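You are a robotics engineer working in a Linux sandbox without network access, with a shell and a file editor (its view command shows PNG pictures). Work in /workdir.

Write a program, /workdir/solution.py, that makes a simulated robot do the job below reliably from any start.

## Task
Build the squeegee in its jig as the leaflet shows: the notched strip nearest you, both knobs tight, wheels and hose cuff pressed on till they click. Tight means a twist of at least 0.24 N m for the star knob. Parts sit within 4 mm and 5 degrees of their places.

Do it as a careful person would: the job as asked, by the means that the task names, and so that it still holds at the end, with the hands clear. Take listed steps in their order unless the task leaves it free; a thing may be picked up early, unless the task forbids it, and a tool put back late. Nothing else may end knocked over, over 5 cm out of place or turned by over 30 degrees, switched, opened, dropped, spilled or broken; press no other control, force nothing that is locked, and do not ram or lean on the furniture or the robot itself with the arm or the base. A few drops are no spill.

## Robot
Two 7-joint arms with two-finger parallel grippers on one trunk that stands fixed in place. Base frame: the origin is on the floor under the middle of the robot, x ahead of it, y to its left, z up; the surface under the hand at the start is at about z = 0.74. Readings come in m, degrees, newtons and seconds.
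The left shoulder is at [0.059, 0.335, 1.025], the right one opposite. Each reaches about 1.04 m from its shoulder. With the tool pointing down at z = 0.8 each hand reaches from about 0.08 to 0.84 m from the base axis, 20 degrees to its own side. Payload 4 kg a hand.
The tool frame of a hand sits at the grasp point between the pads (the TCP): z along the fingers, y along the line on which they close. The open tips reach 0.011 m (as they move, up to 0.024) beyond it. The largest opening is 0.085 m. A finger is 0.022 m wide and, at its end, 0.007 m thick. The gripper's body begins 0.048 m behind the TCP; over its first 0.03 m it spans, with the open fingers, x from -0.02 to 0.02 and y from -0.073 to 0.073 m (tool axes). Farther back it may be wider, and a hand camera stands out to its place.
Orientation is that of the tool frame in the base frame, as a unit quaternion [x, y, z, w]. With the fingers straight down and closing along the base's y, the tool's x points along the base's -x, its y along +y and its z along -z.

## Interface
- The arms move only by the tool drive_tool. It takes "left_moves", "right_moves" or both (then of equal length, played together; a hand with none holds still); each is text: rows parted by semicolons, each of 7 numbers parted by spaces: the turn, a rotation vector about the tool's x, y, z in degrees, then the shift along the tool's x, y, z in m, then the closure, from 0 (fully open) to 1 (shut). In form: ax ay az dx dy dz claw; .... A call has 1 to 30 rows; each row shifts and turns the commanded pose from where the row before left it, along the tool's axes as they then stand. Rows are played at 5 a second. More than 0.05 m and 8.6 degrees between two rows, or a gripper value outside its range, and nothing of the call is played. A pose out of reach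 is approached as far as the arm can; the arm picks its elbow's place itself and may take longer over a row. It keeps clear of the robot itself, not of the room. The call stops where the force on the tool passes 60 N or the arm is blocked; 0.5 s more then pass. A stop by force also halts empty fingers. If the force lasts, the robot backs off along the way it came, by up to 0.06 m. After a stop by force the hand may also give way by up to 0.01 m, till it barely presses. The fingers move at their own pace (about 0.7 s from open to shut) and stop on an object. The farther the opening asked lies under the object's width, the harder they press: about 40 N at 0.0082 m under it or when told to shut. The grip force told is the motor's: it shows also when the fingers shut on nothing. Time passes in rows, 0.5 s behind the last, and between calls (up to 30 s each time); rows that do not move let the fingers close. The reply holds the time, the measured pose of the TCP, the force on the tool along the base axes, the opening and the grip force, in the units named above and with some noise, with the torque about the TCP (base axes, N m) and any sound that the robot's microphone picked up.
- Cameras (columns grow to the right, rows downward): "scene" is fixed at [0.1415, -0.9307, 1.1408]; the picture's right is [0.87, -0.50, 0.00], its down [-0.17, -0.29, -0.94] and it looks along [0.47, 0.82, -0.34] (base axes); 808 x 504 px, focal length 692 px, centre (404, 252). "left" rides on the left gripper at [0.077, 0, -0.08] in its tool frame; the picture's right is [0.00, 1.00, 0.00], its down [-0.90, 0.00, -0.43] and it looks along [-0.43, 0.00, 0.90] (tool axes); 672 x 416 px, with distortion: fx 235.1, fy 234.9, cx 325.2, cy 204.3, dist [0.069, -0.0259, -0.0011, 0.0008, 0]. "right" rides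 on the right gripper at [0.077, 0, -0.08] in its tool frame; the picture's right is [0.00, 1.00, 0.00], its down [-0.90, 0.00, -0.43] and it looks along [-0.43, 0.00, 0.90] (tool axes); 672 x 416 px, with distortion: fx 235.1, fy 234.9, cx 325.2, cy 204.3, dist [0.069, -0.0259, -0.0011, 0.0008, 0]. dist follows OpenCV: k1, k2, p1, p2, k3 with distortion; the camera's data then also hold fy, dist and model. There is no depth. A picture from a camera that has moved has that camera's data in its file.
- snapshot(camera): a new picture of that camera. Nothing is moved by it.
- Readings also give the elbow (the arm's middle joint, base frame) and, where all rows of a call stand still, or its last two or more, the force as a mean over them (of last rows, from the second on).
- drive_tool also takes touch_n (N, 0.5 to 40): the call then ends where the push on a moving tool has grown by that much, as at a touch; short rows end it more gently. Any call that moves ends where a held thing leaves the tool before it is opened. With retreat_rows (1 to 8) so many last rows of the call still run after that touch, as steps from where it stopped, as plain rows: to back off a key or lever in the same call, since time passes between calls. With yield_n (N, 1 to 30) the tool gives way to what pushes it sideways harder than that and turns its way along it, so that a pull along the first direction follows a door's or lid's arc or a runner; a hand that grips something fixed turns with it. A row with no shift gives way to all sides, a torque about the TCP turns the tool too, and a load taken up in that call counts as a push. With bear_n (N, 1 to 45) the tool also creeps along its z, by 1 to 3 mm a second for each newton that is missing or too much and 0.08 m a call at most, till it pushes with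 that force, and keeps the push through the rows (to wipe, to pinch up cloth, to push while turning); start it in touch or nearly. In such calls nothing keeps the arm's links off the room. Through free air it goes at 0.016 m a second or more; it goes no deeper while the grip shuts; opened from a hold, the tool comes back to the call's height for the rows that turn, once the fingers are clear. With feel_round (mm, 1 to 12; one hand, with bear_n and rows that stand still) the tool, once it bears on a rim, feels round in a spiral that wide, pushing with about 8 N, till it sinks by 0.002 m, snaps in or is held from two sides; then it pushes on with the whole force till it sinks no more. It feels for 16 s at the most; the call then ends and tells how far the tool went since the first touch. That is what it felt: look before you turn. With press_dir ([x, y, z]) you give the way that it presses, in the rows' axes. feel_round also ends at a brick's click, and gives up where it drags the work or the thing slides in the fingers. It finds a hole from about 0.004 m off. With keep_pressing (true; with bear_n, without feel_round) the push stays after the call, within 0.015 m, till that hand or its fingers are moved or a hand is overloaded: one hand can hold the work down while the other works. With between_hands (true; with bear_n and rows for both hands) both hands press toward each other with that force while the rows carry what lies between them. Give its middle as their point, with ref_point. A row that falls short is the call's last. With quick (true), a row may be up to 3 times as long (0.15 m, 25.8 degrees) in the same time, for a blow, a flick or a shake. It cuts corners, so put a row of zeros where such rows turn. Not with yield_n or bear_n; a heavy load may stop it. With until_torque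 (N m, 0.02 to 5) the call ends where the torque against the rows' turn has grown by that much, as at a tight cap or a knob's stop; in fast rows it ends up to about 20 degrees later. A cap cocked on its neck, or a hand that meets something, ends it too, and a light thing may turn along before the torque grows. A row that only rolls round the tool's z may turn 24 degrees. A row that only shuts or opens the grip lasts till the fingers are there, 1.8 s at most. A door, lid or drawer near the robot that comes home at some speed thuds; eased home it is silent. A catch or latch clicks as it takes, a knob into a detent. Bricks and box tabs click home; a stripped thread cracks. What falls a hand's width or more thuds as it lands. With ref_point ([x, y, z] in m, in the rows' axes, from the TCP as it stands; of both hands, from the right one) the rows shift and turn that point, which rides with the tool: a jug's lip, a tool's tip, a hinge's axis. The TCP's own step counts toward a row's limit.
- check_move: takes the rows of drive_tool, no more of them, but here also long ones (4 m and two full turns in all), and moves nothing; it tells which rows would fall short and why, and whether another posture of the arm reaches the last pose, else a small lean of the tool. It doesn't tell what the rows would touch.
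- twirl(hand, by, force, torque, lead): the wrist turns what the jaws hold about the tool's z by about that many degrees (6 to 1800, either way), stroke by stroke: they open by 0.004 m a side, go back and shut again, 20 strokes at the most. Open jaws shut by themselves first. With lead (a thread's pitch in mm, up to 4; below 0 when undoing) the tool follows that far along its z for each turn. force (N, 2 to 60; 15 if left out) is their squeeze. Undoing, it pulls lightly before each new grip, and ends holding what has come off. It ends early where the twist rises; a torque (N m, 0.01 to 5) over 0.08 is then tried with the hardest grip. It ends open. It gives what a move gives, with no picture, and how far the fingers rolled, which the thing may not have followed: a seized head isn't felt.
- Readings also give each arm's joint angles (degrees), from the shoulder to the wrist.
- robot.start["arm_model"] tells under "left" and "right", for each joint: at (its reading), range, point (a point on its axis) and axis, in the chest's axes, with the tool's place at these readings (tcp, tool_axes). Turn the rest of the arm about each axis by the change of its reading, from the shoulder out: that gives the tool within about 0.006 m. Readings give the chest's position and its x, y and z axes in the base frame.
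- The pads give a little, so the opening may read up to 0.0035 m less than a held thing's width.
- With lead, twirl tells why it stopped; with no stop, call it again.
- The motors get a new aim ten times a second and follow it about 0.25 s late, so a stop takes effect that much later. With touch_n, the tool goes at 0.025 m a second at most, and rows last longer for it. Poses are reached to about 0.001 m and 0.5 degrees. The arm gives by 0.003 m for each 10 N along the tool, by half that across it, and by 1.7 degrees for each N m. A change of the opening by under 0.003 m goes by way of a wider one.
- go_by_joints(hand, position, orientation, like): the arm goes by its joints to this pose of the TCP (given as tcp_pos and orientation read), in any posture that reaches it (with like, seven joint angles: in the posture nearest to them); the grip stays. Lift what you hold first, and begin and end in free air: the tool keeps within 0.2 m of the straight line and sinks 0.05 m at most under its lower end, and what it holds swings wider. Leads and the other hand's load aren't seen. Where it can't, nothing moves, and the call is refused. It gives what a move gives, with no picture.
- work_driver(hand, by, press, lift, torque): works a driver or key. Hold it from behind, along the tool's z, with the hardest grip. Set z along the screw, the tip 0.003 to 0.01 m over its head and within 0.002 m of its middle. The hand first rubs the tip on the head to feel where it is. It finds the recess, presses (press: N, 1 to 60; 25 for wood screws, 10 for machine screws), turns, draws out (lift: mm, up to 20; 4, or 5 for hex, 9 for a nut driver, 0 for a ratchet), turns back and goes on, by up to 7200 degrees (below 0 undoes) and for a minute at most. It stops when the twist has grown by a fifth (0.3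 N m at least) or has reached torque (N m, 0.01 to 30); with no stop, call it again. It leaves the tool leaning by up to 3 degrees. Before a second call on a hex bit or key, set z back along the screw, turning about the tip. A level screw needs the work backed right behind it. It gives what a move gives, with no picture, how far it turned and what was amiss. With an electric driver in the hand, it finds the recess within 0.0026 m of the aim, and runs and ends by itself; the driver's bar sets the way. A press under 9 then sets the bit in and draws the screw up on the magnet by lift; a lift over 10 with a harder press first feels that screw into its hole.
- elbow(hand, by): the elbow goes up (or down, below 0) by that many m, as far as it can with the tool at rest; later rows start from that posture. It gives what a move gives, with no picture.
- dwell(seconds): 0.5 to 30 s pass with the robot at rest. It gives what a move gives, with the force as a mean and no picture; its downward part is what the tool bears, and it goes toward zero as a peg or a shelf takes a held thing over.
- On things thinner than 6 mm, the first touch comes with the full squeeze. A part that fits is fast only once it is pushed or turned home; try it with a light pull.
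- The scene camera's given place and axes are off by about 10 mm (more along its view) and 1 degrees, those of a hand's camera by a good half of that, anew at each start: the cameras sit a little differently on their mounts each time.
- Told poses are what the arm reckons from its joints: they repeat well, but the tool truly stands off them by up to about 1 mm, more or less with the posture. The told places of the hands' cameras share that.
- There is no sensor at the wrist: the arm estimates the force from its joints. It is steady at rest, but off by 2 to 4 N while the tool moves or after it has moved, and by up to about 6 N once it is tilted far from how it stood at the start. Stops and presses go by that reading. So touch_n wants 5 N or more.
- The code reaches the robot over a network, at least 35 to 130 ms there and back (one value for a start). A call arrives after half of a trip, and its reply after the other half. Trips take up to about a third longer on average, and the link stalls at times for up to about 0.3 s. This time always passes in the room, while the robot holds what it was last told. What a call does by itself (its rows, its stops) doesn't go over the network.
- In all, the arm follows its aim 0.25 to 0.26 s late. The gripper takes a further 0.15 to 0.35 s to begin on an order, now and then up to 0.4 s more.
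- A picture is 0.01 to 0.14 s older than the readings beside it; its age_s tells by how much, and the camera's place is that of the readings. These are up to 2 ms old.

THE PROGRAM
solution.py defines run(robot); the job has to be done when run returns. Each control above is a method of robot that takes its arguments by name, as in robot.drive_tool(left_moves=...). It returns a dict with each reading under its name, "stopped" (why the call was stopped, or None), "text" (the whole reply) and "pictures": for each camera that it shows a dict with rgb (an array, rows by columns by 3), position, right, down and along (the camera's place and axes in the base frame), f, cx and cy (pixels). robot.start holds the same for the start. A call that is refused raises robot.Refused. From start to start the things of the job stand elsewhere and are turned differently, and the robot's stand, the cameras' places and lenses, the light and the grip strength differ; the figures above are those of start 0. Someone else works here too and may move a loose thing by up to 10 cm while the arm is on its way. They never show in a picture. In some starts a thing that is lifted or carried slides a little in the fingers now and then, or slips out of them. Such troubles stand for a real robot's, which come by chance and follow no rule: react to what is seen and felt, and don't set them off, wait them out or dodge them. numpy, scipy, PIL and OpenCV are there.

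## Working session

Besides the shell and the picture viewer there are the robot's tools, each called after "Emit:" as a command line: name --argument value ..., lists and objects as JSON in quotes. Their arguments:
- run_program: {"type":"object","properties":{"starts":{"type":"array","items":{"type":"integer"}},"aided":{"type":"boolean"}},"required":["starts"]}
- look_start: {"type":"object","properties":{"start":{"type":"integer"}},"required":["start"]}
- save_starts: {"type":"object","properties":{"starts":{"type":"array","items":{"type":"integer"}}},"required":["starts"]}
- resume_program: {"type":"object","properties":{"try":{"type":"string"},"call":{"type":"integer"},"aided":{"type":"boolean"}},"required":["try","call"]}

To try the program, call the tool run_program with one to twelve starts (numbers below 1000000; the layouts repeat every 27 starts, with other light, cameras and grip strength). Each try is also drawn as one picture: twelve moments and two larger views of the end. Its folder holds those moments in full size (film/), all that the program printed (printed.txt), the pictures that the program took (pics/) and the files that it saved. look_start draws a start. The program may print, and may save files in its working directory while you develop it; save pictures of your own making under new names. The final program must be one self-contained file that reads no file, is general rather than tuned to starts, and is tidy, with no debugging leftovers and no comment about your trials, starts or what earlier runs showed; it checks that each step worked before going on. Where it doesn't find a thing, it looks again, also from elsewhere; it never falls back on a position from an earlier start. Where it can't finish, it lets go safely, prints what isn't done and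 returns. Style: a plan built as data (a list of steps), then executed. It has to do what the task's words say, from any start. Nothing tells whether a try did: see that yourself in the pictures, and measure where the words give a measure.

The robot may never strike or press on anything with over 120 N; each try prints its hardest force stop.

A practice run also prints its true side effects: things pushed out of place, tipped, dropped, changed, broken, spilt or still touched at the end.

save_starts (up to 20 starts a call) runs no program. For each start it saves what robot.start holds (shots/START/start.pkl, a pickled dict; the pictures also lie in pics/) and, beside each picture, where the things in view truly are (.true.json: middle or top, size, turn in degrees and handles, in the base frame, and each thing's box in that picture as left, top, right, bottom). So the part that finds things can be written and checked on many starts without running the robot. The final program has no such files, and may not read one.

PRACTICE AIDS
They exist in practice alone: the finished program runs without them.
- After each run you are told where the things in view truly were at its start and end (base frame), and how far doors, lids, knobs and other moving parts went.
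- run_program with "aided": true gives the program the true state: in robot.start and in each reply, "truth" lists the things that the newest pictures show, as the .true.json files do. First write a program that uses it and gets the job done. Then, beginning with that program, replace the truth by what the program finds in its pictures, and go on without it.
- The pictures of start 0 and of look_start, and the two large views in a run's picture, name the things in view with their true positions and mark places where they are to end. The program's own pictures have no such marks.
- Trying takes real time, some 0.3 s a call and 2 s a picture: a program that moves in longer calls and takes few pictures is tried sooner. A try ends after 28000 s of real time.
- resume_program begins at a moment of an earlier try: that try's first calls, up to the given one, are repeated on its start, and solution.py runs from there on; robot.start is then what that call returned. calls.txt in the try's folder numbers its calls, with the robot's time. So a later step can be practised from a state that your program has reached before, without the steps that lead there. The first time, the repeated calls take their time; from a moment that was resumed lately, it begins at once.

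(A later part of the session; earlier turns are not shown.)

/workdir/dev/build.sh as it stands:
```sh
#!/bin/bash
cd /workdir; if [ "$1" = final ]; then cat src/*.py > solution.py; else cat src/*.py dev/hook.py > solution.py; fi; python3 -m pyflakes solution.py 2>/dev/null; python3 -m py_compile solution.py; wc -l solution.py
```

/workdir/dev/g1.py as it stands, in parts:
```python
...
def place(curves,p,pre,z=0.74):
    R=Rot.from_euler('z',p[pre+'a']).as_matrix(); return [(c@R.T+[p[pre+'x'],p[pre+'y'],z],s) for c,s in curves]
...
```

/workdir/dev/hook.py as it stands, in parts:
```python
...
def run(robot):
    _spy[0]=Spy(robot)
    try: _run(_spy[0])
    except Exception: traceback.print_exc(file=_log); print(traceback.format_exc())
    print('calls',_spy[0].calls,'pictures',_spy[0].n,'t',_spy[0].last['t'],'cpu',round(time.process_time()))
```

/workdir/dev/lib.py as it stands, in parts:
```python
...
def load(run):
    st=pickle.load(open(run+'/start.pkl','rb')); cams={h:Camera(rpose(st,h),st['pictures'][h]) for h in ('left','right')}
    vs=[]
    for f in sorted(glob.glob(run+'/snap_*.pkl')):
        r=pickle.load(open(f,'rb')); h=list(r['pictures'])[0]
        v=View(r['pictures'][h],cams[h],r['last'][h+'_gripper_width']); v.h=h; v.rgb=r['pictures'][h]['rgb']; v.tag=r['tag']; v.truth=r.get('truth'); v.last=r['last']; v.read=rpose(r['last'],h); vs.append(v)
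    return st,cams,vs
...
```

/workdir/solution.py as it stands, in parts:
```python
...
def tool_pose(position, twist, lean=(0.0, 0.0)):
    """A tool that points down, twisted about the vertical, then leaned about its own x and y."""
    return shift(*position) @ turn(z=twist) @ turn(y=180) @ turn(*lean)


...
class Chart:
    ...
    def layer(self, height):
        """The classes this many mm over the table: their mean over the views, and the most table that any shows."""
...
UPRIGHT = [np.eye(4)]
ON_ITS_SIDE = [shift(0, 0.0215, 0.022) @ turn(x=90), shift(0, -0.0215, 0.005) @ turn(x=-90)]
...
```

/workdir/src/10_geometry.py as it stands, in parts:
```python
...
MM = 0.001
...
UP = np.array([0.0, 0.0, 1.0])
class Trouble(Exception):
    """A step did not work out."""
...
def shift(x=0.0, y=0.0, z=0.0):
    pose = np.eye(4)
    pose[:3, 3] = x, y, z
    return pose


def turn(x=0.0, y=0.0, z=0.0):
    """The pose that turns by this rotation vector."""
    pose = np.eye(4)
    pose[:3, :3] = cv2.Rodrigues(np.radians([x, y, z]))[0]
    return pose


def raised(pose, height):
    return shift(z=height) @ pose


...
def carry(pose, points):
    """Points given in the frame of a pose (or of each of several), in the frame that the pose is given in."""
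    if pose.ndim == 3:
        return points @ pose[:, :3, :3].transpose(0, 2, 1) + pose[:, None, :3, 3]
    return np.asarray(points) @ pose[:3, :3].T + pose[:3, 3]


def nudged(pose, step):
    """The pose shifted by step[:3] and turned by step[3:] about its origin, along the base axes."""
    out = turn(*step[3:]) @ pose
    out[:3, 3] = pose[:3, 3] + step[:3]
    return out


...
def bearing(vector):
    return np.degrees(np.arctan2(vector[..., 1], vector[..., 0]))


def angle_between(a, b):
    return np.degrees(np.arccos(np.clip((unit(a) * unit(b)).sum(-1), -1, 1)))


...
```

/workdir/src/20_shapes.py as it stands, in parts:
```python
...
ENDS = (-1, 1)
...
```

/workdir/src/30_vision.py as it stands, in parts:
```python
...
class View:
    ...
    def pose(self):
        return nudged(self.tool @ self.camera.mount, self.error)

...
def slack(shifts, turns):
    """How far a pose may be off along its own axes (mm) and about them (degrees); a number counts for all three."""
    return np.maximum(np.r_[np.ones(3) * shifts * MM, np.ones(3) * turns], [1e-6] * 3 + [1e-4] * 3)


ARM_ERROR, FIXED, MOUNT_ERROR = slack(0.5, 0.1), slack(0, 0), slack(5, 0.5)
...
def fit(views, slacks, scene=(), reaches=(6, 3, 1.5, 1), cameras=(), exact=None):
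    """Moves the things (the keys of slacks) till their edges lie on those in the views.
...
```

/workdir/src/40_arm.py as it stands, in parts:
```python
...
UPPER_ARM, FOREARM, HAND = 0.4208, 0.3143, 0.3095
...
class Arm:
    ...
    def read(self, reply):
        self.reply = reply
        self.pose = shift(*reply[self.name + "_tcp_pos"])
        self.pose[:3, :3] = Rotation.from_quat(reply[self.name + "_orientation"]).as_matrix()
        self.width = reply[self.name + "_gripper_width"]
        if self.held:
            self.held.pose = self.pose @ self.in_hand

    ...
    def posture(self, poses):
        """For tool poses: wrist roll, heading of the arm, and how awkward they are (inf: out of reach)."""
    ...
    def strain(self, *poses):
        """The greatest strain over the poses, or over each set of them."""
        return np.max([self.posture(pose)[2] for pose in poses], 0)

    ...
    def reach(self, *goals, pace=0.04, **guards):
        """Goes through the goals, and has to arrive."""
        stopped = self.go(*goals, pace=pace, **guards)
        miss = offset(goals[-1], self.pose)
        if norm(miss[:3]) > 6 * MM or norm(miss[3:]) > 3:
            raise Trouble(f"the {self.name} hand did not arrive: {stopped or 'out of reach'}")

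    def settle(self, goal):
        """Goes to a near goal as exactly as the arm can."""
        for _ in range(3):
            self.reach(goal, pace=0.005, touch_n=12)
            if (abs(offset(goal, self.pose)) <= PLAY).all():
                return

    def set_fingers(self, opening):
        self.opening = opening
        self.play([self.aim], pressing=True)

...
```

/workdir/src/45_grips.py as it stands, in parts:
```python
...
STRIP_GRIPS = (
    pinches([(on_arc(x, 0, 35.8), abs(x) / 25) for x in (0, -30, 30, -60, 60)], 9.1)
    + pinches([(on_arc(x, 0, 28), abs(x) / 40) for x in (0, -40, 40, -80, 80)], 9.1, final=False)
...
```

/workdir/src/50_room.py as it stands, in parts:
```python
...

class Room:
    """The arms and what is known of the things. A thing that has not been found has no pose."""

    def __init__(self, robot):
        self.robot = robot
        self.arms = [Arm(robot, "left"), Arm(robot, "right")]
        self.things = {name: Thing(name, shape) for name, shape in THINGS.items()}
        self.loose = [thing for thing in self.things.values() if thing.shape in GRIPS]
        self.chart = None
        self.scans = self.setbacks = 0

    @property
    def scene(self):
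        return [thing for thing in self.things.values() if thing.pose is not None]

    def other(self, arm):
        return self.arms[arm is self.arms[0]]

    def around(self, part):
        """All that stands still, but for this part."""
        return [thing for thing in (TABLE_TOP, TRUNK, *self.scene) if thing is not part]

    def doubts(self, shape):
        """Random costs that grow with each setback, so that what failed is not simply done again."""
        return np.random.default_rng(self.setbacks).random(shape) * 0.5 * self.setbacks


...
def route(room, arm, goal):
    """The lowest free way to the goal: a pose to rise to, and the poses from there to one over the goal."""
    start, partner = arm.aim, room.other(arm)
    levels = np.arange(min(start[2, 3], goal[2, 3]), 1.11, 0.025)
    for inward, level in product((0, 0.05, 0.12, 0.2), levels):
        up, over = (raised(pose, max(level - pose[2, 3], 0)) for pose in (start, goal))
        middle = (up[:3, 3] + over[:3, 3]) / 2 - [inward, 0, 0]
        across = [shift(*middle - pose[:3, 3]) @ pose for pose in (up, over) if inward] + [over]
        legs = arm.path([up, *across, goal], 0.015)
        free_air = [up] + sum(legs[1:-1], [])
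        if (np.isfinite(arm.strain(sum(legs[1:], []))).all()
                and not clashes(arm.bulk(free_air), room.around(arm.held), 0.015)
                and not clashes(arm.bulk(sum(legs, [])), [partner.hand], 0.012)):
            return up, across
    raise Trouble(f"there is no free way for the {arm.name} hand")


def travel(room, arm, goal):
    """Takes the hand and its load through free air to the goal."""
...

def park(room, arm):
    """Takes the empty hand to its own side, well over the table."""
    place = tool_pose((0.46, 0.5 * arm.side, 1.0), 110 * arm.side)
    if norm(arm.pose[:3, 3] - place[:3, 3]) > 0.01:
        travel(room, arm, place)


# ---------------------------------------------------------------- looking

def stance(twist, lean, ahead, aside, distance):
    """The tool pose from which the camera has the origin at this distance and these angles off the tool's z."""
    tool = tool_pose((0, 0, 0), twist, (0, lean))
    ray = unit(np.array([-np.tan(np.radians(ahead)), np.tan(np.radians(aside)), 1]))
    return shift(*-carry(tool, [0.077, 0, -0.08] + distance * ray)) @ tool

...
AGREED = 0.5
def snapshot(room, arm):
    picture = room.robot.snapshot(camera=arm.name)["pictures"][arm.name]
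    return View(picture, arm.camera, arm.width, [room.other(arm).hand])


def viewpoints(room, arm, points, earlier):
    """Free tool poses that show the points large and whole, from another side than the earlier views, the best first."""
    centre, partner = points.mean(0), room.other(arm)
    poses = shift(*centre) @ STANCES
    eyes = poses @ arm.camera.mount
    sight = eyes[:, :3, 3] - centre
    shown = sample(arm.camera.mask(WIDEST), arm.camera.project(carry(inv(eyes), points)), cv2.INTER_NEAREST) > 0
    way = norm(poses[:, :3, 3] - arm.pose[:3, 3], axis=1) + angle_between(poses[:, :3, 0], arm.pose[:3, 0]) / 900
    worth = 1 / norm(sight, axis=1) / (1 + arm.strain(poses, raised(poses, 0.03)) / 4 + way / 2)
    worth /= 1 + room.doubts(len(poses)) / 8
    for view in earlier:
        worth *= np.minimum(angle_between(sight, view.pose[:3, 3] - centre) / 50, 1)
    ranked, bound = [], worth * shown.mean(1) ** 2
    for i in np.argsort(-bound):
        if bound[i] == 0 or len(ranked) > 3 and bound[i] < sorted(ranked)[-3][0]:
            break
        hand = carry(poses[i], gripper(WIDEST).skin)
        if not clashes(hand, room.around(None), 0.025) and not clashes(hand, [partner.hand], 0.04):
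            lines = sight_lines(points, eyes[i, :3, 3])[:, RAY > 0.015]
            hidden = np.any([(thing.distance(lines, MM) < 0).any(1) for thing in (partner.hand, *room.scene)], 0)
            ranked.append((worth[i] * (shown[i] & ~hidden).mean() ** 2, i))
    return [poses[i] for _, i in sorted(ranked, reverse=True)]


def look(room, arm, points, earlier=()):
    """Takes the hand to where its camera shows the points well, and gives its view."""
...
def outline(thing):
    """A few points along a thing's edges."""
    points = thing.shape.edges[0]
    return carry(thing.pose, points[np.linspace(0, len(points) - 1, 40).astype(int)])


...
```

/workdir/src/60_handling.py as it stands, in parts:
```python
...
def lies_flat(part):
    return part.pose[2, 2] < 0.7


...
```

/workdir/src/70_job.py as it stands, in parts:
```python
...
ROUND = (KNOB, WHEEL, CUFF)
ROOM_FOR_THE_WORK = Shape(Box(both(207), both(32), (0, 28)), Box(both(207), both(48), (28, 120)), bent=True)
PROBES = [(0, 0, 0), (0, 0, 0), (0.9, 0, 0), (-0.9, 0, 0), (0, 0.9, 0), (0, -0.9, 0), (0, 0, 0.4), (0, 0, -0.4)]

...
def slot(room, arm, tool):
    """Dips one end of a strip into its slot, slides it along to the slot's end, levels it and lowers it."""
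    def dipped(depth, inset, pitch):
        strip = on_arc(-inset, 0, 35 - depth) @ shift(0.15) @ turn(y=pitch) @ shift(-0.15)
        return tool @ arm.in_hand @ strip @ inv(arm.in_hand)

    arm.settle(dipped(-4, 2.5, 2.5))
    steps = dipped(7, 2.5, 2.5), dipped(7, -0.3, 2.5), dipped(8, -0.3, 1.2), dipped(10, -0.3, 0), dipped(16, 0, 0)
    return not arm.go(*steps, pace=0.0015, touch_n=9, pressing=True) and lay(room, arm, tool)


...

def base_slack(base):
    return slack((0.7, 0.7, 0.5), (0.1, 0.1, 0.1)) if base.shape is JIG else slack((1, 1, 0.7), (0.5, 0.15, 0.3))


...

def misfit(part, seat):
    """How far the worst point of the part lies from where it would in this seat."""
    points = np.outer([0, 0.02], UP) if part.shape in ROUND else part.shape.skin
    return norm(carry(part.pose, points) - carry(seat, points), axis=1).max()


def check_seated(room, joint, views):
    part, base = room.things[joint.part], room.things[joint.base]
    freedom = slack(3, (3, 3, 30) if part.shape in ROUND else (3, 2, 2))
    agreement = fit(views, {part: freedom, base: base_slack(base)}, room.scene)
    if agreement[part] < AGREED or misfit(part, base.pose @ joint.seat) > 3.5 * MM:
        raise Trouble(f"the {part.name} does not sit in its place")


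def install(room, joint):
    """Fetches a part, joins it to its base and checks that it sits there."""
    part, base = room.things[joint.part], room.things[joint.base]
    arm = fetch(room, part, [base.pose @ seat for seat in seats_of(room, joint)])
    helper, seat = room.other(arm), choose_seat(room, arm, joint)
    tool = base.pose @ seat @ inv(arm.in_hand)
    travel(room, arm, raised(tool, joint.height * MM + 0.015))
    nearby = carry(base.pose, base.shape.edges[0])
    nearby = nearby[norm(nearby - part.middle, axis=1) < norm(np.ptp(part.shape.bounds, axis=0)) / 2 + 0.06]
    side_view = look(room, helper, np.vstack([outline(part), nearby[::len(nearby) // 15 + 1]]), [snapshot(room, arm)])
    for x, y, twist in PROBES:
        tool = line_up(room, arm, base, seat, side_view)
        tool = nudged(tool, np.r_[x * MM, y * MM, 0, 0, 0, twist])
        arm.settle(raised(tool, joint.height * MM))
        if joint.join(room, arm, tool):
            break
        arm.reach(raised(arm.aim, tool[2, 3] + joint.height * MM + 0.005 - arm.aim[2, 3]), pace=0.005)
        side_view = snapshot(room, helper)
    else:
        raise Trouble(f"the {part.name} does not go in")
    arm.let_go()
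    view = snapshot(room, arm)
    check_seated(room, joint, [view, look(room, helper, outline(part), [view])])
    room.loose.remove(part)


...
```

View /workdir/dev/m.png

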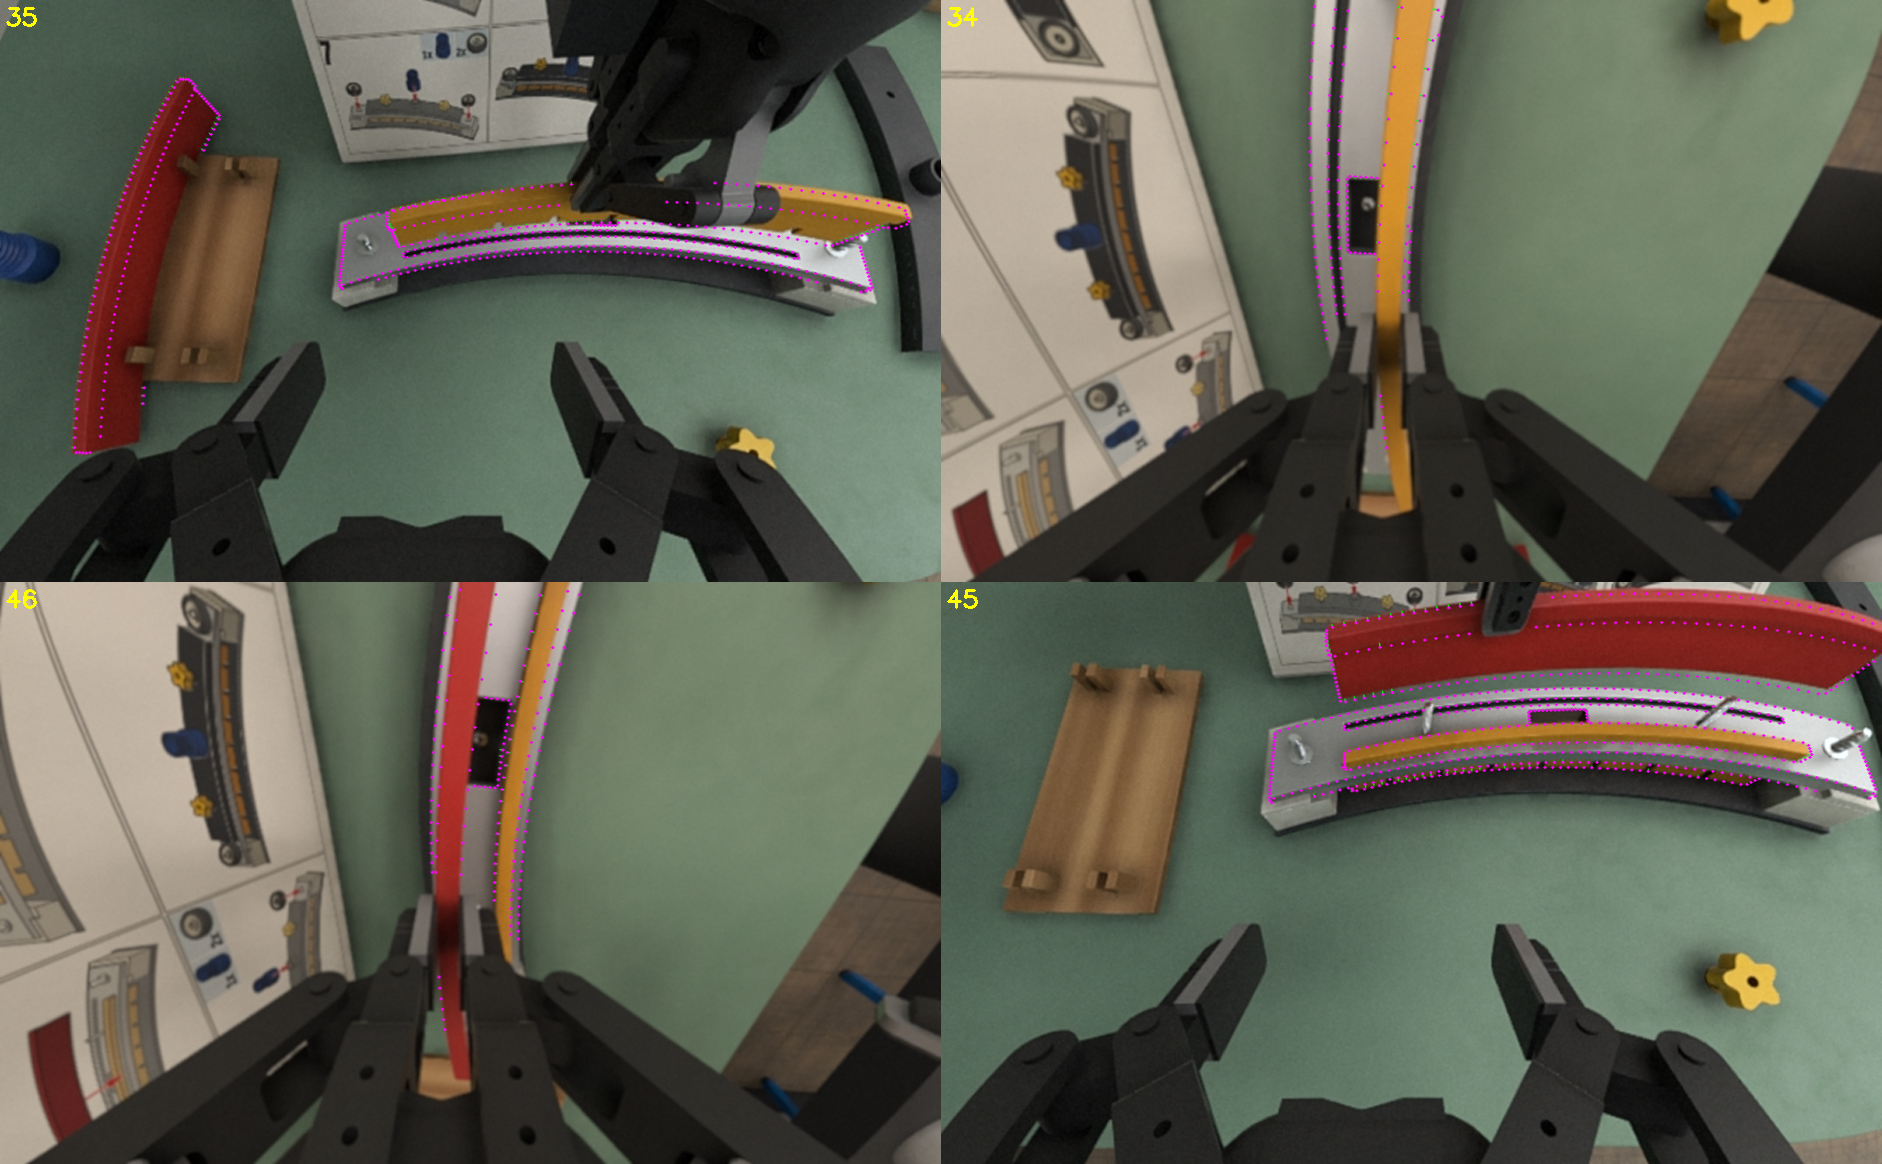

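```bash
cd /workdir && cat > dev/sub.py <<'EOF'
def sub(f,a,b,c=1):
    f='/workdir/src/'+f if '/' not in f else f
    s=open(f).read(); assert s.count(a)>=1,(f,a); open(f,'w').write(s.replace(a,b,c))
def between(f,a,z,b):
    f='/workdir/src/'+f if '/' not in f else f
    s=open(f).read(); i=s.index(a); j=s.index(z,i) if z else len(s); open(f,'w').write(s[:i]+b+s[j:])
EOF
cd dev && python3 - <<'EOF'
from sub import *
sub('50_room.py','''    for inward, level in product((0, 0.05, 0.12, 0.2), levels):
        up, over = (raised(pose, max(level - pose[2, 3], 0)) for pose in (start, goal))
        middle = (up[:3, 3] + over[:3, 3]) / 2 - [inward, 0, 0]
''','''    for (inward, share), level in product([(0, 0), *product((0.06, 0.14, 0.22), (0.5, 0, 1))], levels):
        up, over = (raised(pose, max(level - pose[2, 3], 0)) for pose in (start, goal))
        middle = up[:3, 3] * (1 - share) + over[:3, 3] * share - [inward, 0, 0]
''')
sub('50_room.py','''    worth /= 1 + room.doubts(len(poses)) / 8
''','''    worth /= 1 + room.doubts(len(poses)) / 8
    for back, apart in ((0, 0), (HAND, 0.15)):
        worth *= arm.side * (poses @ shift(z=-back) - partner.pose @ shift(z=-back))[:, 1, 3] > apart
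''')
sub('45_grips.py','abs(x) / 25)','abs(x) / 16)')
f='70_job.py'
sub(f,'''PROBES = [(0, 0, 0), (0, 0, 0), (0.9, 0, 0), (-0.9, 0, 0), (0, 0.9, 0), (0, -0.9, 0), (0, 0, 0.4), (0, 0, -0.4)]''',
'''PROBES = [np.eye(4), np.eye(4), *(shift(0, 0.8 * MM * s) for s in ENDS), *(shift(0.9 * MM * s) for s in ENDS),
          *(turn(z=0.4 * s) for s in ENDS)]''')
sub(f,'''    """Dips one end of a strip into its slot, slides it along to the slot's end, levels it and lowers it."""''',
'''    """Dips one end of a strip into its slot, slides it to the slot's end, sinks it in aslant and levels it."""''')
sub(f,'''    arm.settle(dipped(-4, 2.5, 2.5))
    steps = dipped(7, 2.5, 2.5), dipped(7, -0.3, 2.5), dipped(8, -0.3, 1.2), dipped(10, -0.3, 0), dipped(16, 0, 0)
''','''    arm.settle(dipped(-4, 2.5, 3))
    steps = dipped(7, 2.5, 3), dipped(8, 0, 3), dipped(22, 0.3, 3), dipped(24, 0, 0)
''')
between(f,'def base_slack','def misfit','''def fit_on_jig(room, views, part, freedom, base):
    """Fits the part together with its base and the jig, which holds the views in place. Gives its agreement."""
    slacks = {part: freedom, base: slack((0.7, 0.7, 0.1), (0.1, 0.03, 0.2)), room.things["jig"]: FIXED}
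    return fit(views, slacks, room.scene, (8, 5, 3, 1.5, 1))[part]


def line_up(room, arm, base, seat, side_view):
    """Measures the held part over its base from two sides. Gives the tool pose that has the part in its seat."""
    part = arm.held
    freedom = slack((2, 2, 2), (3, 3, 1)) if part.shape in ROUND else slack((4, 1, 3), (1, 4, 0.6))
    if fit_on_jig(room, [snapshot(room, arm), side_view], part, freedom, base) < AGREED:
        raise Trouble(f"the {part.name} has shifted in the fingers")
    arm.in_hand = inv(arm.pose) @ part.pose
    if part.shape not in ROUND:
        return base.pose @ seat @ inv(arm.in_hand)
    if angle_between(part.pose[:3, 2], UP) > 6:
        raise Trouble(f"the {part.name} has tilted in the fingers")
    return shift(*carry(base.pose @ seat, 8 * MM * UP) - carry(part.pose, 8 * MM * UP)) @ arm.pose


''')
between(f,'def check_seated','def install','''def check_seated(room, joint, views):
    part, base = room.things[joint.part], room.things[joint.base]
    freedom = slack(3, (3, 3, 30) if part.shape in ROUND else (3, 2, 2))
    agreement, seat = fit_on_jig(room, views, part, freedom, base), base.pose @ joint.seat
    if agreement < AGREED or misfit(part, seat) > 3.5 * MM:
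        raise Trouble(f"the {part.name} does not sit in its place")
    off = inv(seat) @ part.pose
    part.pose = seat @ shift(*off[:2, 3]) @ turn(z=bearing(off[:3, 0]))


''')
sub(f,'''    for x, y, twist in PROBES:
        tool = line_up(room, arm, base, seat, side_view)
        tool = nudged(tool, np.r_[x * MM, y * MM, 0, 0, 0, twist])
''','''    for probe in PROBES:
        tool = line_up(room, arm, base, seat @ probe, side_view)
''')
sub(f,'''    view = snapshot(room, arm)
    check_seated(room, joint, [view, look(room, helper, outline(part), [view])])
''','''    view = snapshot(room, arm)
    check_seated(room, joint, [view, look(room, helper, outline(part), [view])])
    park(room, helper)
''')
EOF
cd ..; dev/build.sh
```

```text
1508 solution.py
```

Emit:
run_program --starts '[0,5]' --aided true

```text
start 0: the program ran to its end; ended at 830 s after 269 calls; force stops 0; side effects: sq wheel1 is still touched; picture: runs/015_start0/film.png
truly, at the start (base frame, m): squeegee frame middle [0.561, -0.02, 0.758], turned -88.0 degrees; notched rubber strip middle [0.628, 0.247, 0.767], turned -1.0 degrees; plain rubber strip middle [0.629, 0.301, 0.767], turned -1.0 degrees; squeegee cover middle [0.706, -0.366, 0.755], turned 177.0 degrees; star knob middle [0.478, -0.163, 0.751], turned 83.0 degrees; star knob middle [0.513, -0.412, 0.751], turned -2.0 degrees; bumper wheel middle [0.655, -0.531, 0.747], turned 150.0 degrees; bumper wheel middle [0.495, -0.476, 0.747], turned -94.0 degrees; hose cuff middle [0.625, 0.423, 0.762], turned -50.0 degrees; strip rack middle [0.629, 0.278, 0.752], turned -1.0 degrees
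truly, at the end (base frame, m): squeegee frame middle [0.638, -0.061, 0.79], turned -90.0 degrees; notched rubber strip middle [0.631, -0.059, 0.771], turned -90.0 degrees; squeegee cover middle [0.645, -0.06, 0.799], turned -90.0 degrees; star knob middle [0.649, -0.153, 0.81], turned 52.0 degrees; star knob middle [0.65, 0.033, 0.81], turned -22.0 degrees; bumper wheel middle [0.655, -0.532, 0.777], turned 151.0 degrees; bumper wheel middle [0.628, -0.241, 0.792], turned -39.0 degrees; hose cuff middle [0.625, 0.423, 0.762], turned -50.0 degrees; star knobs carton middle [0.995, -0.53, 0.775], turned -86.0 degrees; strip rack middle [0.629, 0.278, 0.752], turned -1.0 degrees
Traceback (most recent call last):
  File "solution.py", line 1506, in run
    try: _run(_spy[0])
         ~~~~^^^^^^^^^
  File "solution.py", line 1439, in run
    if not carry_out(room, *step):
           ~~~~~~~~~^^^^^^^^^^^^^
  File "solution.py", line 1429, in carry_out
    action(room, *arguments)
    ~~~~~~^^^^^^^^^^^^^^^^^^
  File "solution.py", line 1478, in g
    r=f(*a,**k)
  File "solution.py", line 1368, in install
    arm = fetch(room, part, [base.pose @ seat for seat in seats_of(room, joint)])
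  File "solution.py", line 1234, in fetch
    set_down(room, arm, goals)
    ~~~~~~~~^^^^^^^^^^^^^^^^^^
  File "solution.py", line 1478, in g
    r=f(*a,**k)
  File "solution.py", line 1181, in set_down
    tool = next(free_spots(room, arm, goals), None)
  File "solution.py", line 1157, in free_spots
    rest = max(UPRIGHT + ON_ITS_SIDE * lies_flat(part), key=lambda pose: pose[2, :3] @ part.pose[2, :3])
                         ~~~~~~~~~~~~^~~~~~~~~~~~~~~~~
TypeError: can't multiply sequence by non-int of type 'numpy.bool'

calls 269 pictures 81 t 830.2 cpu 42

start 5: the program ran to its end; ended at 19 s after 5 calls; force stops 0; side effects: none; picture: runs/015_start5/film.png
truly, at the start (base frame, m): squeegee frame middle [0.512, 0.02, 0.758], turned -83.0 degrees; notched rubber strip middle [0.554, 0.267, 0.767], turned 0.0 degrees; plain rubber strip middle [0.554, 0.321, 0.767], turned 0.0 degrees; squeegee cover middle [0.574, -0.289, 0.755], turned 177.0 degrees; star knob middle [0.477, -0.443, 0.751], turned -154.0 degrees; star knob middle [0.539, -0.503, 0.751], turned -163.0 degrees; bumper wheel middle [0.736, -0.452, 0.747], turned 77.0 degrees; bumper wheel middle [0.656, -0.105, 0.747], turned 88.0 degrees; hose cuff middle [0.393, 0.443, 0.762], turned 100.0 degrees; strip rack middle [0.554, 0.298, 0.752], turned 0.0 degrees; leaflet middle [0.859, 0.107, 0.873], turned -101.0 degrees
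truly, at the end (base frame, m): squeegee frame middle [0.512, 0.02, 0.758], turned -83.0 degrees; notched rubber strip middle [0.554, 0.267, 0.767], turned 0.0 degrees; plain rubber strip middle [0.554, 0.321, 0.767], turned 0.0 degrees; squeegee cover middle [0.574, -0.289, 0.755], turned 177.0 degrees; star knob middle [0.477, -0.443, 0.751], turned -154.0 degrees; star knob middle [0.539, -0.503, 0.751], turned -163.0 degrees; bumper wheel middle [0.736, -0.452, 0.747], turned 77.0 degrees; bumper wheel middle [0.656, -0.105, 0.747], turned 88.0 degrees; hose cuff middle [0.393, 0.443, 0.762], turned 100.0 degrees; strip rack middle [0.554, 0.298, 0.752], turned 0.0 degrees
Trying to find the jig and the parts: there is no free way for the right hand.
Trying to find the jig and the parts: there is no free way for the right hand.
Trying to find the jig and the parts: there is no free way for the right hand.
Trying to find the jig and the parts: there is no free way for the right hand.
Trying to find the jig and the parts: there is no free way for the right hand.
Trying to find the jig and the parts: there is no free way for the right hand.
Trying to take the hands clear: there is no free way for the right hand.
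Trying to take the hands clear: there is no free way for the right hand.
Trying to take the hands clear: there is no free way for the right hand.
Trying to take the hands clear: there is no free way for the right hand.
Trying to take the hands clear: there is no free way for the right hand.
Trying to take the hands clear: there is no free way for the right hand.
Not done: find the jig and the parts; clear the jig; lay the frame into the jig; put the notched strip into the near slot; put the plain strip into the far slot; lay the cover on; screw the first knob tight; screw the second knob tight; press the first wheel on; press the second wheel on; press the hose cuff on.
calls 5 pictures 0 t 19.2 cpu 4
```

```bash
cd /workdir; cat > dev/lg.sh <<'EOF'
#!/bin/bash
# compact log: lg.sh run [from-pattern] [max lines]
f=$(ls -d /workdir/runs/$1*|head -1)/log.txt
sed -n "/${2:-survey}/,\$p" $f | grep -v -E "^ *(snap|fit jig|pick_up|locate|lower|choose_grip|scan|search)" | sed -E "s/stopped in row ([0-9]+) \((left|right) hand\): the force on the tool changed[^']*/touch row \1/; s/ +/ /g; s/drive_tool //; s/ cpu=[0-9]+//; s/([0-9]\.[0-9])[0-9]/\1/g" | cut -c1-150 | head -${3:-80}
EOF
chmod +x dev/lg.sh; sed -i 's/; s\/(\[0-9\]\\.\[0-9\])\[0-9\]\/\\1\/g//' dev/lg.sh; grep -E "install|-> (True|False)|TROUBLE|misfit" runs/015_start0/log.txt | sed -n '8,40p' | tr -s ' ' | cut -c1-60 | tr '\n' ';'; echo; dev/lg.sh 015_start0 "install first knob" 75
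```

```text
 install frame (t=85.9 cpu=18); -> False; -> True; misfit 1.2 [-0.57 0.42 -0.63 0.08 -0.11 0.13]; install notched strip (t=128.7 cpu=21); -> True; -> True; misfit 1.1 [-0.53 -0.33 0.76 0.03 0.07 -0.06]; install plain strip (t=181.4 cpu=23); -> True; -> True; misfit 2.4 [-0.89 1.82 1.09 1.27 -0.05 0.08]; install cover (t=237.2 cpu=27); -> True; misfit 2.0 [-0.81 1.21 -1.15 -0.07 0.08 0.01]; install first knob (t=289.9 cpu=32); -> True; misfit 0.6 [-0.14 0.31 0.46 0.31 0.03 78.24]; install second knob (t=517.8 cpu=35); -> True; misfit 0.2 [ 0.03 0.02 0.12 0.14 -0.5 59.6 ]; install first wheel (t=766.8 cpu=39); -> True; misfit 1.1 [ 0.53 -0.09 0.68 0.41 1.61 138.23]; install second wheel (t=812.5 cpu=41); File "solution.py", line 1368, in install;
 install first knob (t=289.9)
 fit first knob 0.84 moved [-0.08 -0.46 -0.06 -0. -0. 0.07] at [ 479.18 -165.26 751.44] err [ 1.18 -2.26 0.44]
 -> right [ 476.37 -164.87 772.29 -115.19 -0.01 -0. ] cost 0.0 True open 0.043 []
 close_on right first knob (t=296.4)
 fit first knob 0.87 moved [-0.36 -0.57 -0.05 0.01 0. -0.14] at [ 478.93 -165.9 751.4 ] err [ 0.93 -2.9 0.4 ]
 line_up right frame (t=312.2)
 fit first knob 0.77 moved [ 0.58 -0.28 -0.19 -0.52 -1.1 0.08] at [ 648.95 -153.43 838.88] err [ 0.95 -2.43 -0.12]
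 fit frame 0.55 moved [ 0.08 0.98 0. -0. 0. -0.19] at [637.42 -60.22 789.91] err [ 0.42 -1.22 -0.09]
 -> in hand [ 0.58 -0.28 -0.19 -0.52 -1.1 0.08] move [ -0.13 -0.5 -28.43 0. 0. -0. ]
 screw right (t=314.9)
 [187 right t=316.5] [ 645.9 -153.8 837.1] F [1.5, -1.5, 1.6] w 0.0315 []
 -> left -0.4
 [188 left t=320.8] [ 460.9 497.2 1000. ] F [-0.3, -0.1, 1.2] w 0.0853 []
 [189 twirl right t=387.2] [ 646.9 -154.5 836.1] F [0.9, -0.9, 0.5] w 0.0473 ['fingers rolled: 950.0', 'strokes: 6']
 [190 twirl right t=449.1] [ 648.1 -156.3 835.2] F [0.7, -1.8, 1.0] w 0.0473 ['fingers rolled: 720.0', 'strokes: 5']
 [191 twirl right t=503.9] [ 646.1 -154.9 835.4] F [0.9, -1.1, 1.0] w 0.0477 ['fingers rolled: 501.0', 'strokes: 5', 'stopped: the twist at the wrist 
 -> True
 check_seated first knob (t=513.0)
 fit first knob 0.90 moved [ -0.52 -0.64 0.47 0.32 0.84 -30.4 ] at [ 648.49 -155.47 810.9 ] err [ 0.49 -1.47 0.9 ]
 fit frame 0.72 moved [ 0.86 -0.35 0.01 -0. -0. -0.16] at [637.07 -61.03 789.91] err [-0.93 -0.03 -0.09]
 misfit 0.6 [-0.14 0.31 0.46 0.31 0.03 78.24]
 install second knob (t=517.8)
 fit second knob 0.89 moved [-0.23 0.13 0.12 0. 0.01 -0.7 ] at [ 512.58 -412.62 751.62] err [-0.42 -0.62 0.62]
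 -> right [ 509.93 -411.63 772.46 -127.68 0.01 -0. ] cost 0.0 True open 0.043 []
 close_on right second knob (t=526.5)
 fit second knob 0.87 moved [ 0.03 -0.38 -0.14 0.01 -0. -0.11] at [ 512.6 -413.01 751.48] err [-0.4 -1.01 0.48]
 line_up right frame (t=544.6)
 fit second knob 0.77 moved [ 0.78 -1.16 -0.11 -0.61 -1.6 0.1 ] at [647.17 32.35 839.37] err [-0.83 -1.65 -0.63]
 fit frame 0.73 moved [ 0.36 1.47 -0.01 -0.01 -0. -0.22] at [638.55 -61.32 789.91] err [ 0.55 -0.32 -0.09]
 -> in hand [ 0.78 -1.16 -0.11 -0.61 -1.6 0.1 ] move [ 2.69 0.56 -28.94 0. -0. -0. ]
 screw right (t=546.7)
 [216 right t=548.3] [647.4 34.7 839.2] F [-0.5, -1.5, 6.1] w 0.0315 []
 -> left 1.8
 [217 right t=558.4] [644.9 33.2 836.4] F [1.2, 0.5, 1.2] w 0.0315 ['the right tool went since the first touch: [-0.0024, -0.0016, -0.0029]', 'stopped
 [218 left t=560.9] [ 459.2 499.8 1001.3] F [1.2, -1.9, -0.8] w 0.0853 []
 [219 twirl right t=626.0] [648. 32.9 834.1] F [0.9, -0.5, 0.0] w 0.0473 ['fingers rolled: 910.0', 'strokes: 6']
 [220 twirl right t=688.9] [648.2 32.7 834.2] F [1.9, -0.6, 0.6] w 0.0464 ['fingers rolled: 730.0', 'strokes: 5']
 [221 twirl right t=754.4] [647.2 33.9 833.8] F [1.9, -1.9, 0.9] w 0.0473 ['fingers rolled: 542.0', 'strokes: 6', 'stopped: the twist at the wrist ros
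 -> True
 check_seated second knob (t=762.6)
 fit second knob 0.85 moved [ -0.67 -0.14 0.12 -0.02 1.14 -30.75] at [649.37 31.89 810.52] err [ 0.37 -0.11 0.52]
 fit frame 0.62 moved [ 0.29 -0.56 -0. -0. -0.01 -0.07] at [637.98 -61.58 789.9 ] err [-0.02 -0.58 -0.1 ]
 misfit 0.2 [ 0.03 0.02 0.12 0.14 -0.5 59.6 ]
 install first wheel (t=766.8)
 fit first wheel 0.88 moved [-0.15 0.14 0.67 -0.02 0. -0.28] at [ 494.99 -476.05 747.17] err [-0.01 -0.05 0.17]
 -> right [ 494.99 -476.04 764.65 -160.79 -0.02 -0.01] cost 0.0 True open 0.056 []
 close_on right first wheel (t=775.7)
 fit first wheel 0.87 moved [-0.14 -0.31 0.39 0.02 0.05 0. ] at [ 494.85 -476.36 747.56] err [-0.15 -0.36 0.56]
 line_up right frame (t=794.6)
 fit first wheel 0.91 moved [ 0.4 0.18 -0.43 0.96 -0.53 0. ] at [ 626.75 -239.73 830.6 ] err [-0.25 0.27 0.6 ]
 fit frame 0.48 moved [-0.07 -0.21 -0. 0. -0. 0.05] at [637.77 -61.53 789.9 ] err [-0.23 -0.53 -0.1 ]
 -> in hand [ 0.4 0.18 -0.43 0.96 -0.53 0. ] move [ 0.26 -0.73 -39.17 -0. 0. -0. ]
 click right (t=798.0)
 [250 right t=801.4] [ 627.4 -241.4 810.3] F [0.8, -3.1, 6.6] w 0.0437 ['heard: snap']
 -> left 1.0
 -> True
 check_seated first wheel (t=808.0)
 fit first wheel 0.91 moved [ 0.1 -0.01 -0.3 0.07 0.17 -23.35] at [ 627.61 -240.96 792.1 ] err [-0.39 0.04 0.1 ]
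 fit frame 0.59 moved [-0.18 0.38 -0.01 0. 0. 0.11] at [638.15 -61.38 789.89] err [ 0.15 -0.38 -0.11]
 misfit 1.1 [ 0.53 -0.09 0.68 0.41 1.61 138.23]
 install second wheel (t=812.5)
 fit second wheel 0.86 moved [-0.52 -0.1 0.7 0.01 -0.02 -0.2 ] at [ 654.2 -531.28 747.2 ] err [-0.8 -0.28 0.2 ]
 -> right [ 654.19 -531.28 764.67 -164.39 0. 0.03] cost 0.0 True open 0.056 []
 close_on right second wheel (t=820.6)
 fit second wheel 0.87 moved [ 0.26 -0.26 0.36 0.02 0.04 0. ] at [ 654.44 -531.56 747.55] err [-0.56 -0.56 0.55]
 set_down right (t=830.2)
Traceback (most recent call last):
 File "solution.py", line 1506, in run
 try: _run(_spy[0])
 ~~~~^^^^^^^^^
 File "solution.py", line 1439, in run
 if not carry_out(room, *step):
 ~~~~~~~~~^^^^^^^^^^^^^
 File "solution.py", line 1429, in carry_out
 action(room, *arguments)
```

```bash
cd /workdir && ls -l --time-style=full-iso runs/015_start0 | awk '{print $7,$9}' | cut -c1-8,19- | sort | sed -n '1,4p;$p'; ls -ld --time-style=full-iso runs/015_start5 runs/014_start0 solution.py runs/015_start0/pics/* | awk '{print $7,$9}' | sed -n '1,3p;$p'; tail -3 runs/015_start0/calls.txt; python3 - <<'EOF'
import pickle
for s in range(40):
    st=pickle.load(open(f'/workdir/shots/{s}/start.pkl','rb')); print(s,st['left_tcp_pos'],st['right_tcp_pos'],st['left_joint angles'][1],st['right_joint angles'][1]) if s<27 and s%2 else 0
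EOF
```

```text
 
00:00:00 calls.txt
00:00:00 film.png
20:14:08 solution.py
20:48:18 film
20:11:13.949585450 runs/014_start0
00:00:00.000000000 runs/015_start0/pics/000_left.json
00:00:00.000000000 runs/015_start0/pics/000_left.png
20:13:35.621579088 solution.py
267 826.5 s drive_tool
268 828.4 s drive_tool
269 830.2 s drive_tool
1 [0.5066, 0.1964, 0.9918] [0.4247, -0.1762, 1.0964] 29.2 16.5
3 [0.4528, 0.0808, 1.0329] [0.4795, -0.2547, 0.9957] 25.3 35.8
5 [0.4863, 0.2425, 1.0036] [0.4752, -0.2636, 1.0691] 23.4 32.4
7 [0.481, 0.2518, 1.0756] [0.4128, -0.2021, 1.0987] 17.6 21.1
9 [0.3755, 0.0263, 1.0342] [0.5435, -0.4453, 1.0073] 20.7 33.3
11 [0.5075, 0.277, 0.9931] [0.5005, -0.2121, 1.033] 41.7 30.3
13 [0.4821, 0.2512, 1.0688] [0.428, -0.1686, 1.0682] 31.3 17.8
15 [0.4438, 0.1198, 1.0772] [0.4299, -0.1632, 1.0558] 20.0 18.5
17 [0.4359, 0.3981, 1.0796] [0.3736, -0.0429, 1.0389] 12.3 17.1
19 [0.5119, 0.1817, 0.995] [0.4683, -0.2754, 1.0612] 31.8 33.8
21 [0.4326, 0.1574, 1.0911] [0.4108, -0.207, 1.0986] 17.3 20.7
23 [0.403, 0.2219, 1.091] [0.4531, -0.0775, 1.0752] -25.5 22.7
25 [0.5077, 0.1933, 1.038] [0.4835, -0.2484, 1.0676] 27.2 29.5
```

```bash
cd /workdir && python3 - <<'EOF'
import pickle,glob,numpy as np
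np.set_printoptions(precision=0,suppress=True,linewidth=170)
st=pickle.load(open('shots/23/start.pkl','rb'))
for h in ('left','right'): print([j['range'] for j in st['arm_model'][h]['joints']] if 'joints' in st['arm_model'][h] else st['arm_model'][h])
for s in range(40):
    st=pickle.load(open(f'shots/{s}/start.pkl','rb'))
    for h in ('left','right'):
        J=np.array(st[h+'_joint angles'])
        if J[1]<12 or abs(J[2])>90 or J[5]<0 or abs(J[4])>60 or J[3]<0: print(s,h,J,st[h+'_tcp_pos'],st[h+'_orientation'])
for run in ('013_start23','015_start0'):
  for f in sorted(glob.glob(f'runs/{run}/snap*'))[:17]:
    r=pickle.load(open(f,'rb')); h=list(r['pictures'])[0]; L=r['last']
    if h=='left': print(run,np.array(L[h+'_joint angles']),L[h+'_tcp_pos'],L[h+'_elbow'])
EOF
```

```text
{'at': [132.7, -25.47, 88.09, 92.82, 25.47, 88.22, 134.36], 'range': [[-175.0, 175.0], [-126.0, 126.0], [-175.0, 175.0], [2.0, 145.0], [-175.0, 175.0], [-117.0, 117.0], [-175.0, 175.0]], 'point': [[0.06, 0.33, -0.1284], [0.064, 0.3264, 0.0], [0.13, 0.3885, 0.1899], [0.1873, 0.4509, 0.3826], [0.3289, 0.2979, 0.3791], [0.4028, 0.2221, 0.3759], [0.4028, 0.2219, 0.2084]], 'axis': [[0.0, 0.0, -1.0], [0.7349, -0.6781, 0.0], [0.2916, 0.3161, 0.9028], [0.6363, 0.6406, -0.4298], [0.699, -0.7145, -0.0301], [0.7148, 0.6993, 0.0], [0.0008, -0.0007, -1.0]], 'slides': [False, False, False, False, False, False, False], 'tcp': [0.403, 0.2218, 0.0664], 'tool_axes': [[-1.0, -0.0002, -0.0008], [-0.0002, 1.0, -0.0007], [0.0008, -0.0007, -1.0]]}
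{'at': [20.89, 22.75, -18.28, 73.77, 6.97, 84.55, 141.49], 'range': [[-175.0, 175.0], [-126.0, 126.0], [-175.0, 175.0], [2.0, 145.0], [-175.0, 175.0], [-117.0, 117.0], [-175.0, 175.0]], 'point': [[0.06, -0.33, -0.1284], [0.0619, -0.335, 0.0], [0.1402, -0.312, 0.194], [0.2123, -0.278, 0.3888], [0.3708, -0.1438, 0.3698], [0.4532, -0.078, 0.3598], [0.4531, -0.0778, 0.1923]], 'axis': [[0.0, 0.0, 1.0], [-0.3566, 0.9342, 0.0], [-0.3613, -0.1379, -0.9222], [-0.6089, 0.7839, 0.1213], [-0.779, -0.6198, 0.0948], [-0.6226, 0.7826, 0.0006], [0.0002, -0.0006, 1.0]], 'slides': [False, False, False, False, False, False, False], 'tcp': [0.453, -0.0777, 0.0503], 'tool_axes': [[-1.0, 0.0001, 0.0002], [0.0001, 1.0, 0.0006], [-0.0002, 0.0006, -1.0]]}
2 left [ -3.  11. -28.  89.   5.  82. 154.] [0.415, 0.1985, 1.0828] [-0.001, 1.0, 0.0, 0.0]
23 left [133. -26.  88.  93.  26.  88. 134.] [0.403, 0.2219, 1.091] [0.0, 1.0, 0.0, 0.0]
013_start23 [142. -37. 116.  69.  33.  92.  70.] [0.559, 0.3609, 1.07] [0.2662, 0.472, 1.3639]
013_start23 [168. -38. 119.  67.  32.  93.  49.] [0.5407, 0.1598, 1.0702] [0.309, 0.3701, 1.3621]
013_start23 [176. -52.  91.  62.  55. 106.  27.] [0.5222, 0.0741, 1.0708] [0.388, 0.3439, 1.2891]
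013_start23 [154. -47. 105.  59.  46. 100. -32.] [0.5986, 0.28, 1.0692] [0.3399, 0.449, 1.3159]
013_start23 [ 146.  -41.  123.   58.   34.   95. -102.] [0.6006, 0.4, 1.0709] [0.294, 0.469, 1.3461]
013_start23 [ 170.  -40.  119.   62.   34.   95. -110.] [0.5604, 0.1593, 1.0702] [0.326, 0.364, 1.3501]
013_start23 [176. -46. 123.  85.  40.  72. -58.] [0.5115, 0.0831, 0.9114] [0.3611, 0.3369, 1.3199]
013_start23 [ 175.  -37.  110.  124.   71.   55. -108.] [0.3992, 0.0844, 0.8839] [0.3091, 0.337, 1.364]
013_start23 [159. -56.  95.  97.  56.  82. -22.] [0.4777, 0.143, 0.9207] [0.386, 0.4399, 1.2671]
013_start23 [165. -68.  88.  81.  68.  96.  53.] [0.555, 0.1318, 0.9184] [0.4361, 0.421, 1.1911]
013_start23 [ 175.  -59.   98.   84.   59.   86. -126.] [0.4917, 0.0413, 0.9185] [0.4179, 0.3471, 1.2459]
015_start0 [-28.  45. -24.  37.  17. 100. 103.] [0.6201, 0.5403, 1.07] [0.3179, 0.4749, 1.324]
015_start0 [-18.  29. -27.  67.  13.  87.  84.] [0.5598, 0.3592, 1.0701] [0.2479, 0.3991, 1.3952]
015_start0 [  4.  30. -28.  65.  14.  88.  60.] [0.5403, 0.1607, 1.07] [0.2701, 0.3209, 1.3889]
015_start0 [ 27.  39. -29.  50.  18.  95.  41.] [0.5006, -0.02, 1.0706] [0.2982, 0.217, 1.3529]
015_start0 [-0. 36. -7. 51.  4. 93. -5.] [0.6201, 0.3002, 1.0702] [0.3081, 0.3371, 1.365]
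015_start0 [ -2.  33.  13.  56.  -7.  91. -78.] [0.6008, 0.3995, 1.0706] [0.2919, 0.342, 1.3759]
015_start0 [ 21.  30.   4.  61.  -2.  89. -87.] [0.5595, 0.1608, 1.0709] [0.2622, 0.259, 1.3871]
015_start0 [ 51.  48.  13.  81.   5.  38. -47.] [0.5704, -0.0557, 0.8244] [0.262, 0.091, 1.3061]
015_start0 [ 33.  44.   9.  70.  -7.  67. -44.] [0.5707, 0.0546, 0.8951] [0.3079, 0.1761, 1.3279]
015_start0 [ 88.  56.  36.  83.  15.  45. -97.] [0.452, -0.1214, 0.8289] [0.0802, -0.0198, 1.257]
```

```bash
cd /workdir/dev && python3 - <<'EOF'
from sub import *
sub('60_handling.py','''    rest = max(UPRIGHT + ON_ITS_SIDE * lies_flat(part), key=lambda pose: pose[2, :3] @ part.pose[2, :3])''',
'''    rest = max(ON_ITS_SIDE if lies_flat(part) else UPRIGHT, key=lambda pose: pose[2, :3] @ part.pose[2, :3])''')
sub('50_room.py','''        if (np.isfinite(arm.strain(sum(legs[1:], []))).all()
''','''        in_reach = np.isfinite(arm.strain(sum(legs, [])))
        if (in_reach[np.argmax(in_reach):].all()
''')
between('50_room.py','def park','# -----','''def park(room, arm):
    """Takes the empty hand to its own side, well over the table, and the arm into its usual posture."""
    place = tool_pose((0.46, 0.5 * arm.side, 1.0), 110 * arm.side)
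    if norm(arm.pose[:3, 3] - place[:3, 3]) > 0.01:
        try:
            travel(room, arm, place)
        except Trouble:
            arm.reach(raised(arm.aim, max(0.97 - arm.aim[2, 3], 0)), pace=0.005, touch_n=12)
            arm.go_by_joints(place, PARKED_JOINTS)
    if abs(np.subtract(arm.reply[arm.name + "_joint angles"], PARKED_JOINTS)).max() > 100:
        arm.go_by_joints(place, PARKED_JOINTS)


''')
sub('50_room.py','''

class Room:''','''PARKED_JOINTS = [-22, 20, 0, 92, 0, 68, 92]


class Room:''')
sub('40_arm.py','''    def set_fingers(''','''    def go_by_joints(self, goal, joints):
        orientation = Rotation.from_matrix(goal[:3, :3]).as_quat()
        self.read(self.robot.go_by_joints(hand=self.name, position=goal[:3, 3].tolist(),
                                          orientation=orientation.tolist(), like=joints))
        self.aim = self.pose

    def set_fingers(''')
sub('/workdir/dev/hook.py','''    print('calls',''','''    R=_spy[0].room
    pickle.dump(dict(poses={n:t.pose for n,t in R.things.items()},bare=R.chart and R.chart.layer(0)['bare']),open('end.pkl','wb'))
    print('calls',''')
open('/workdir/dev/build.sh','w').write('''#!/bin/bash
cd /workdir; if [ "$1" = final ]; then cat src/*.py > solution.py; else cat src/*.py dev/hook.py > solution.py; echo "$1" >> solution.py; fi; python3 -m py_compile solution.py; wc -l solution.py
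''')
EOF
./build.sh 'PLAN=PLAN[:1]'
```

```text
1525 solution.py
```

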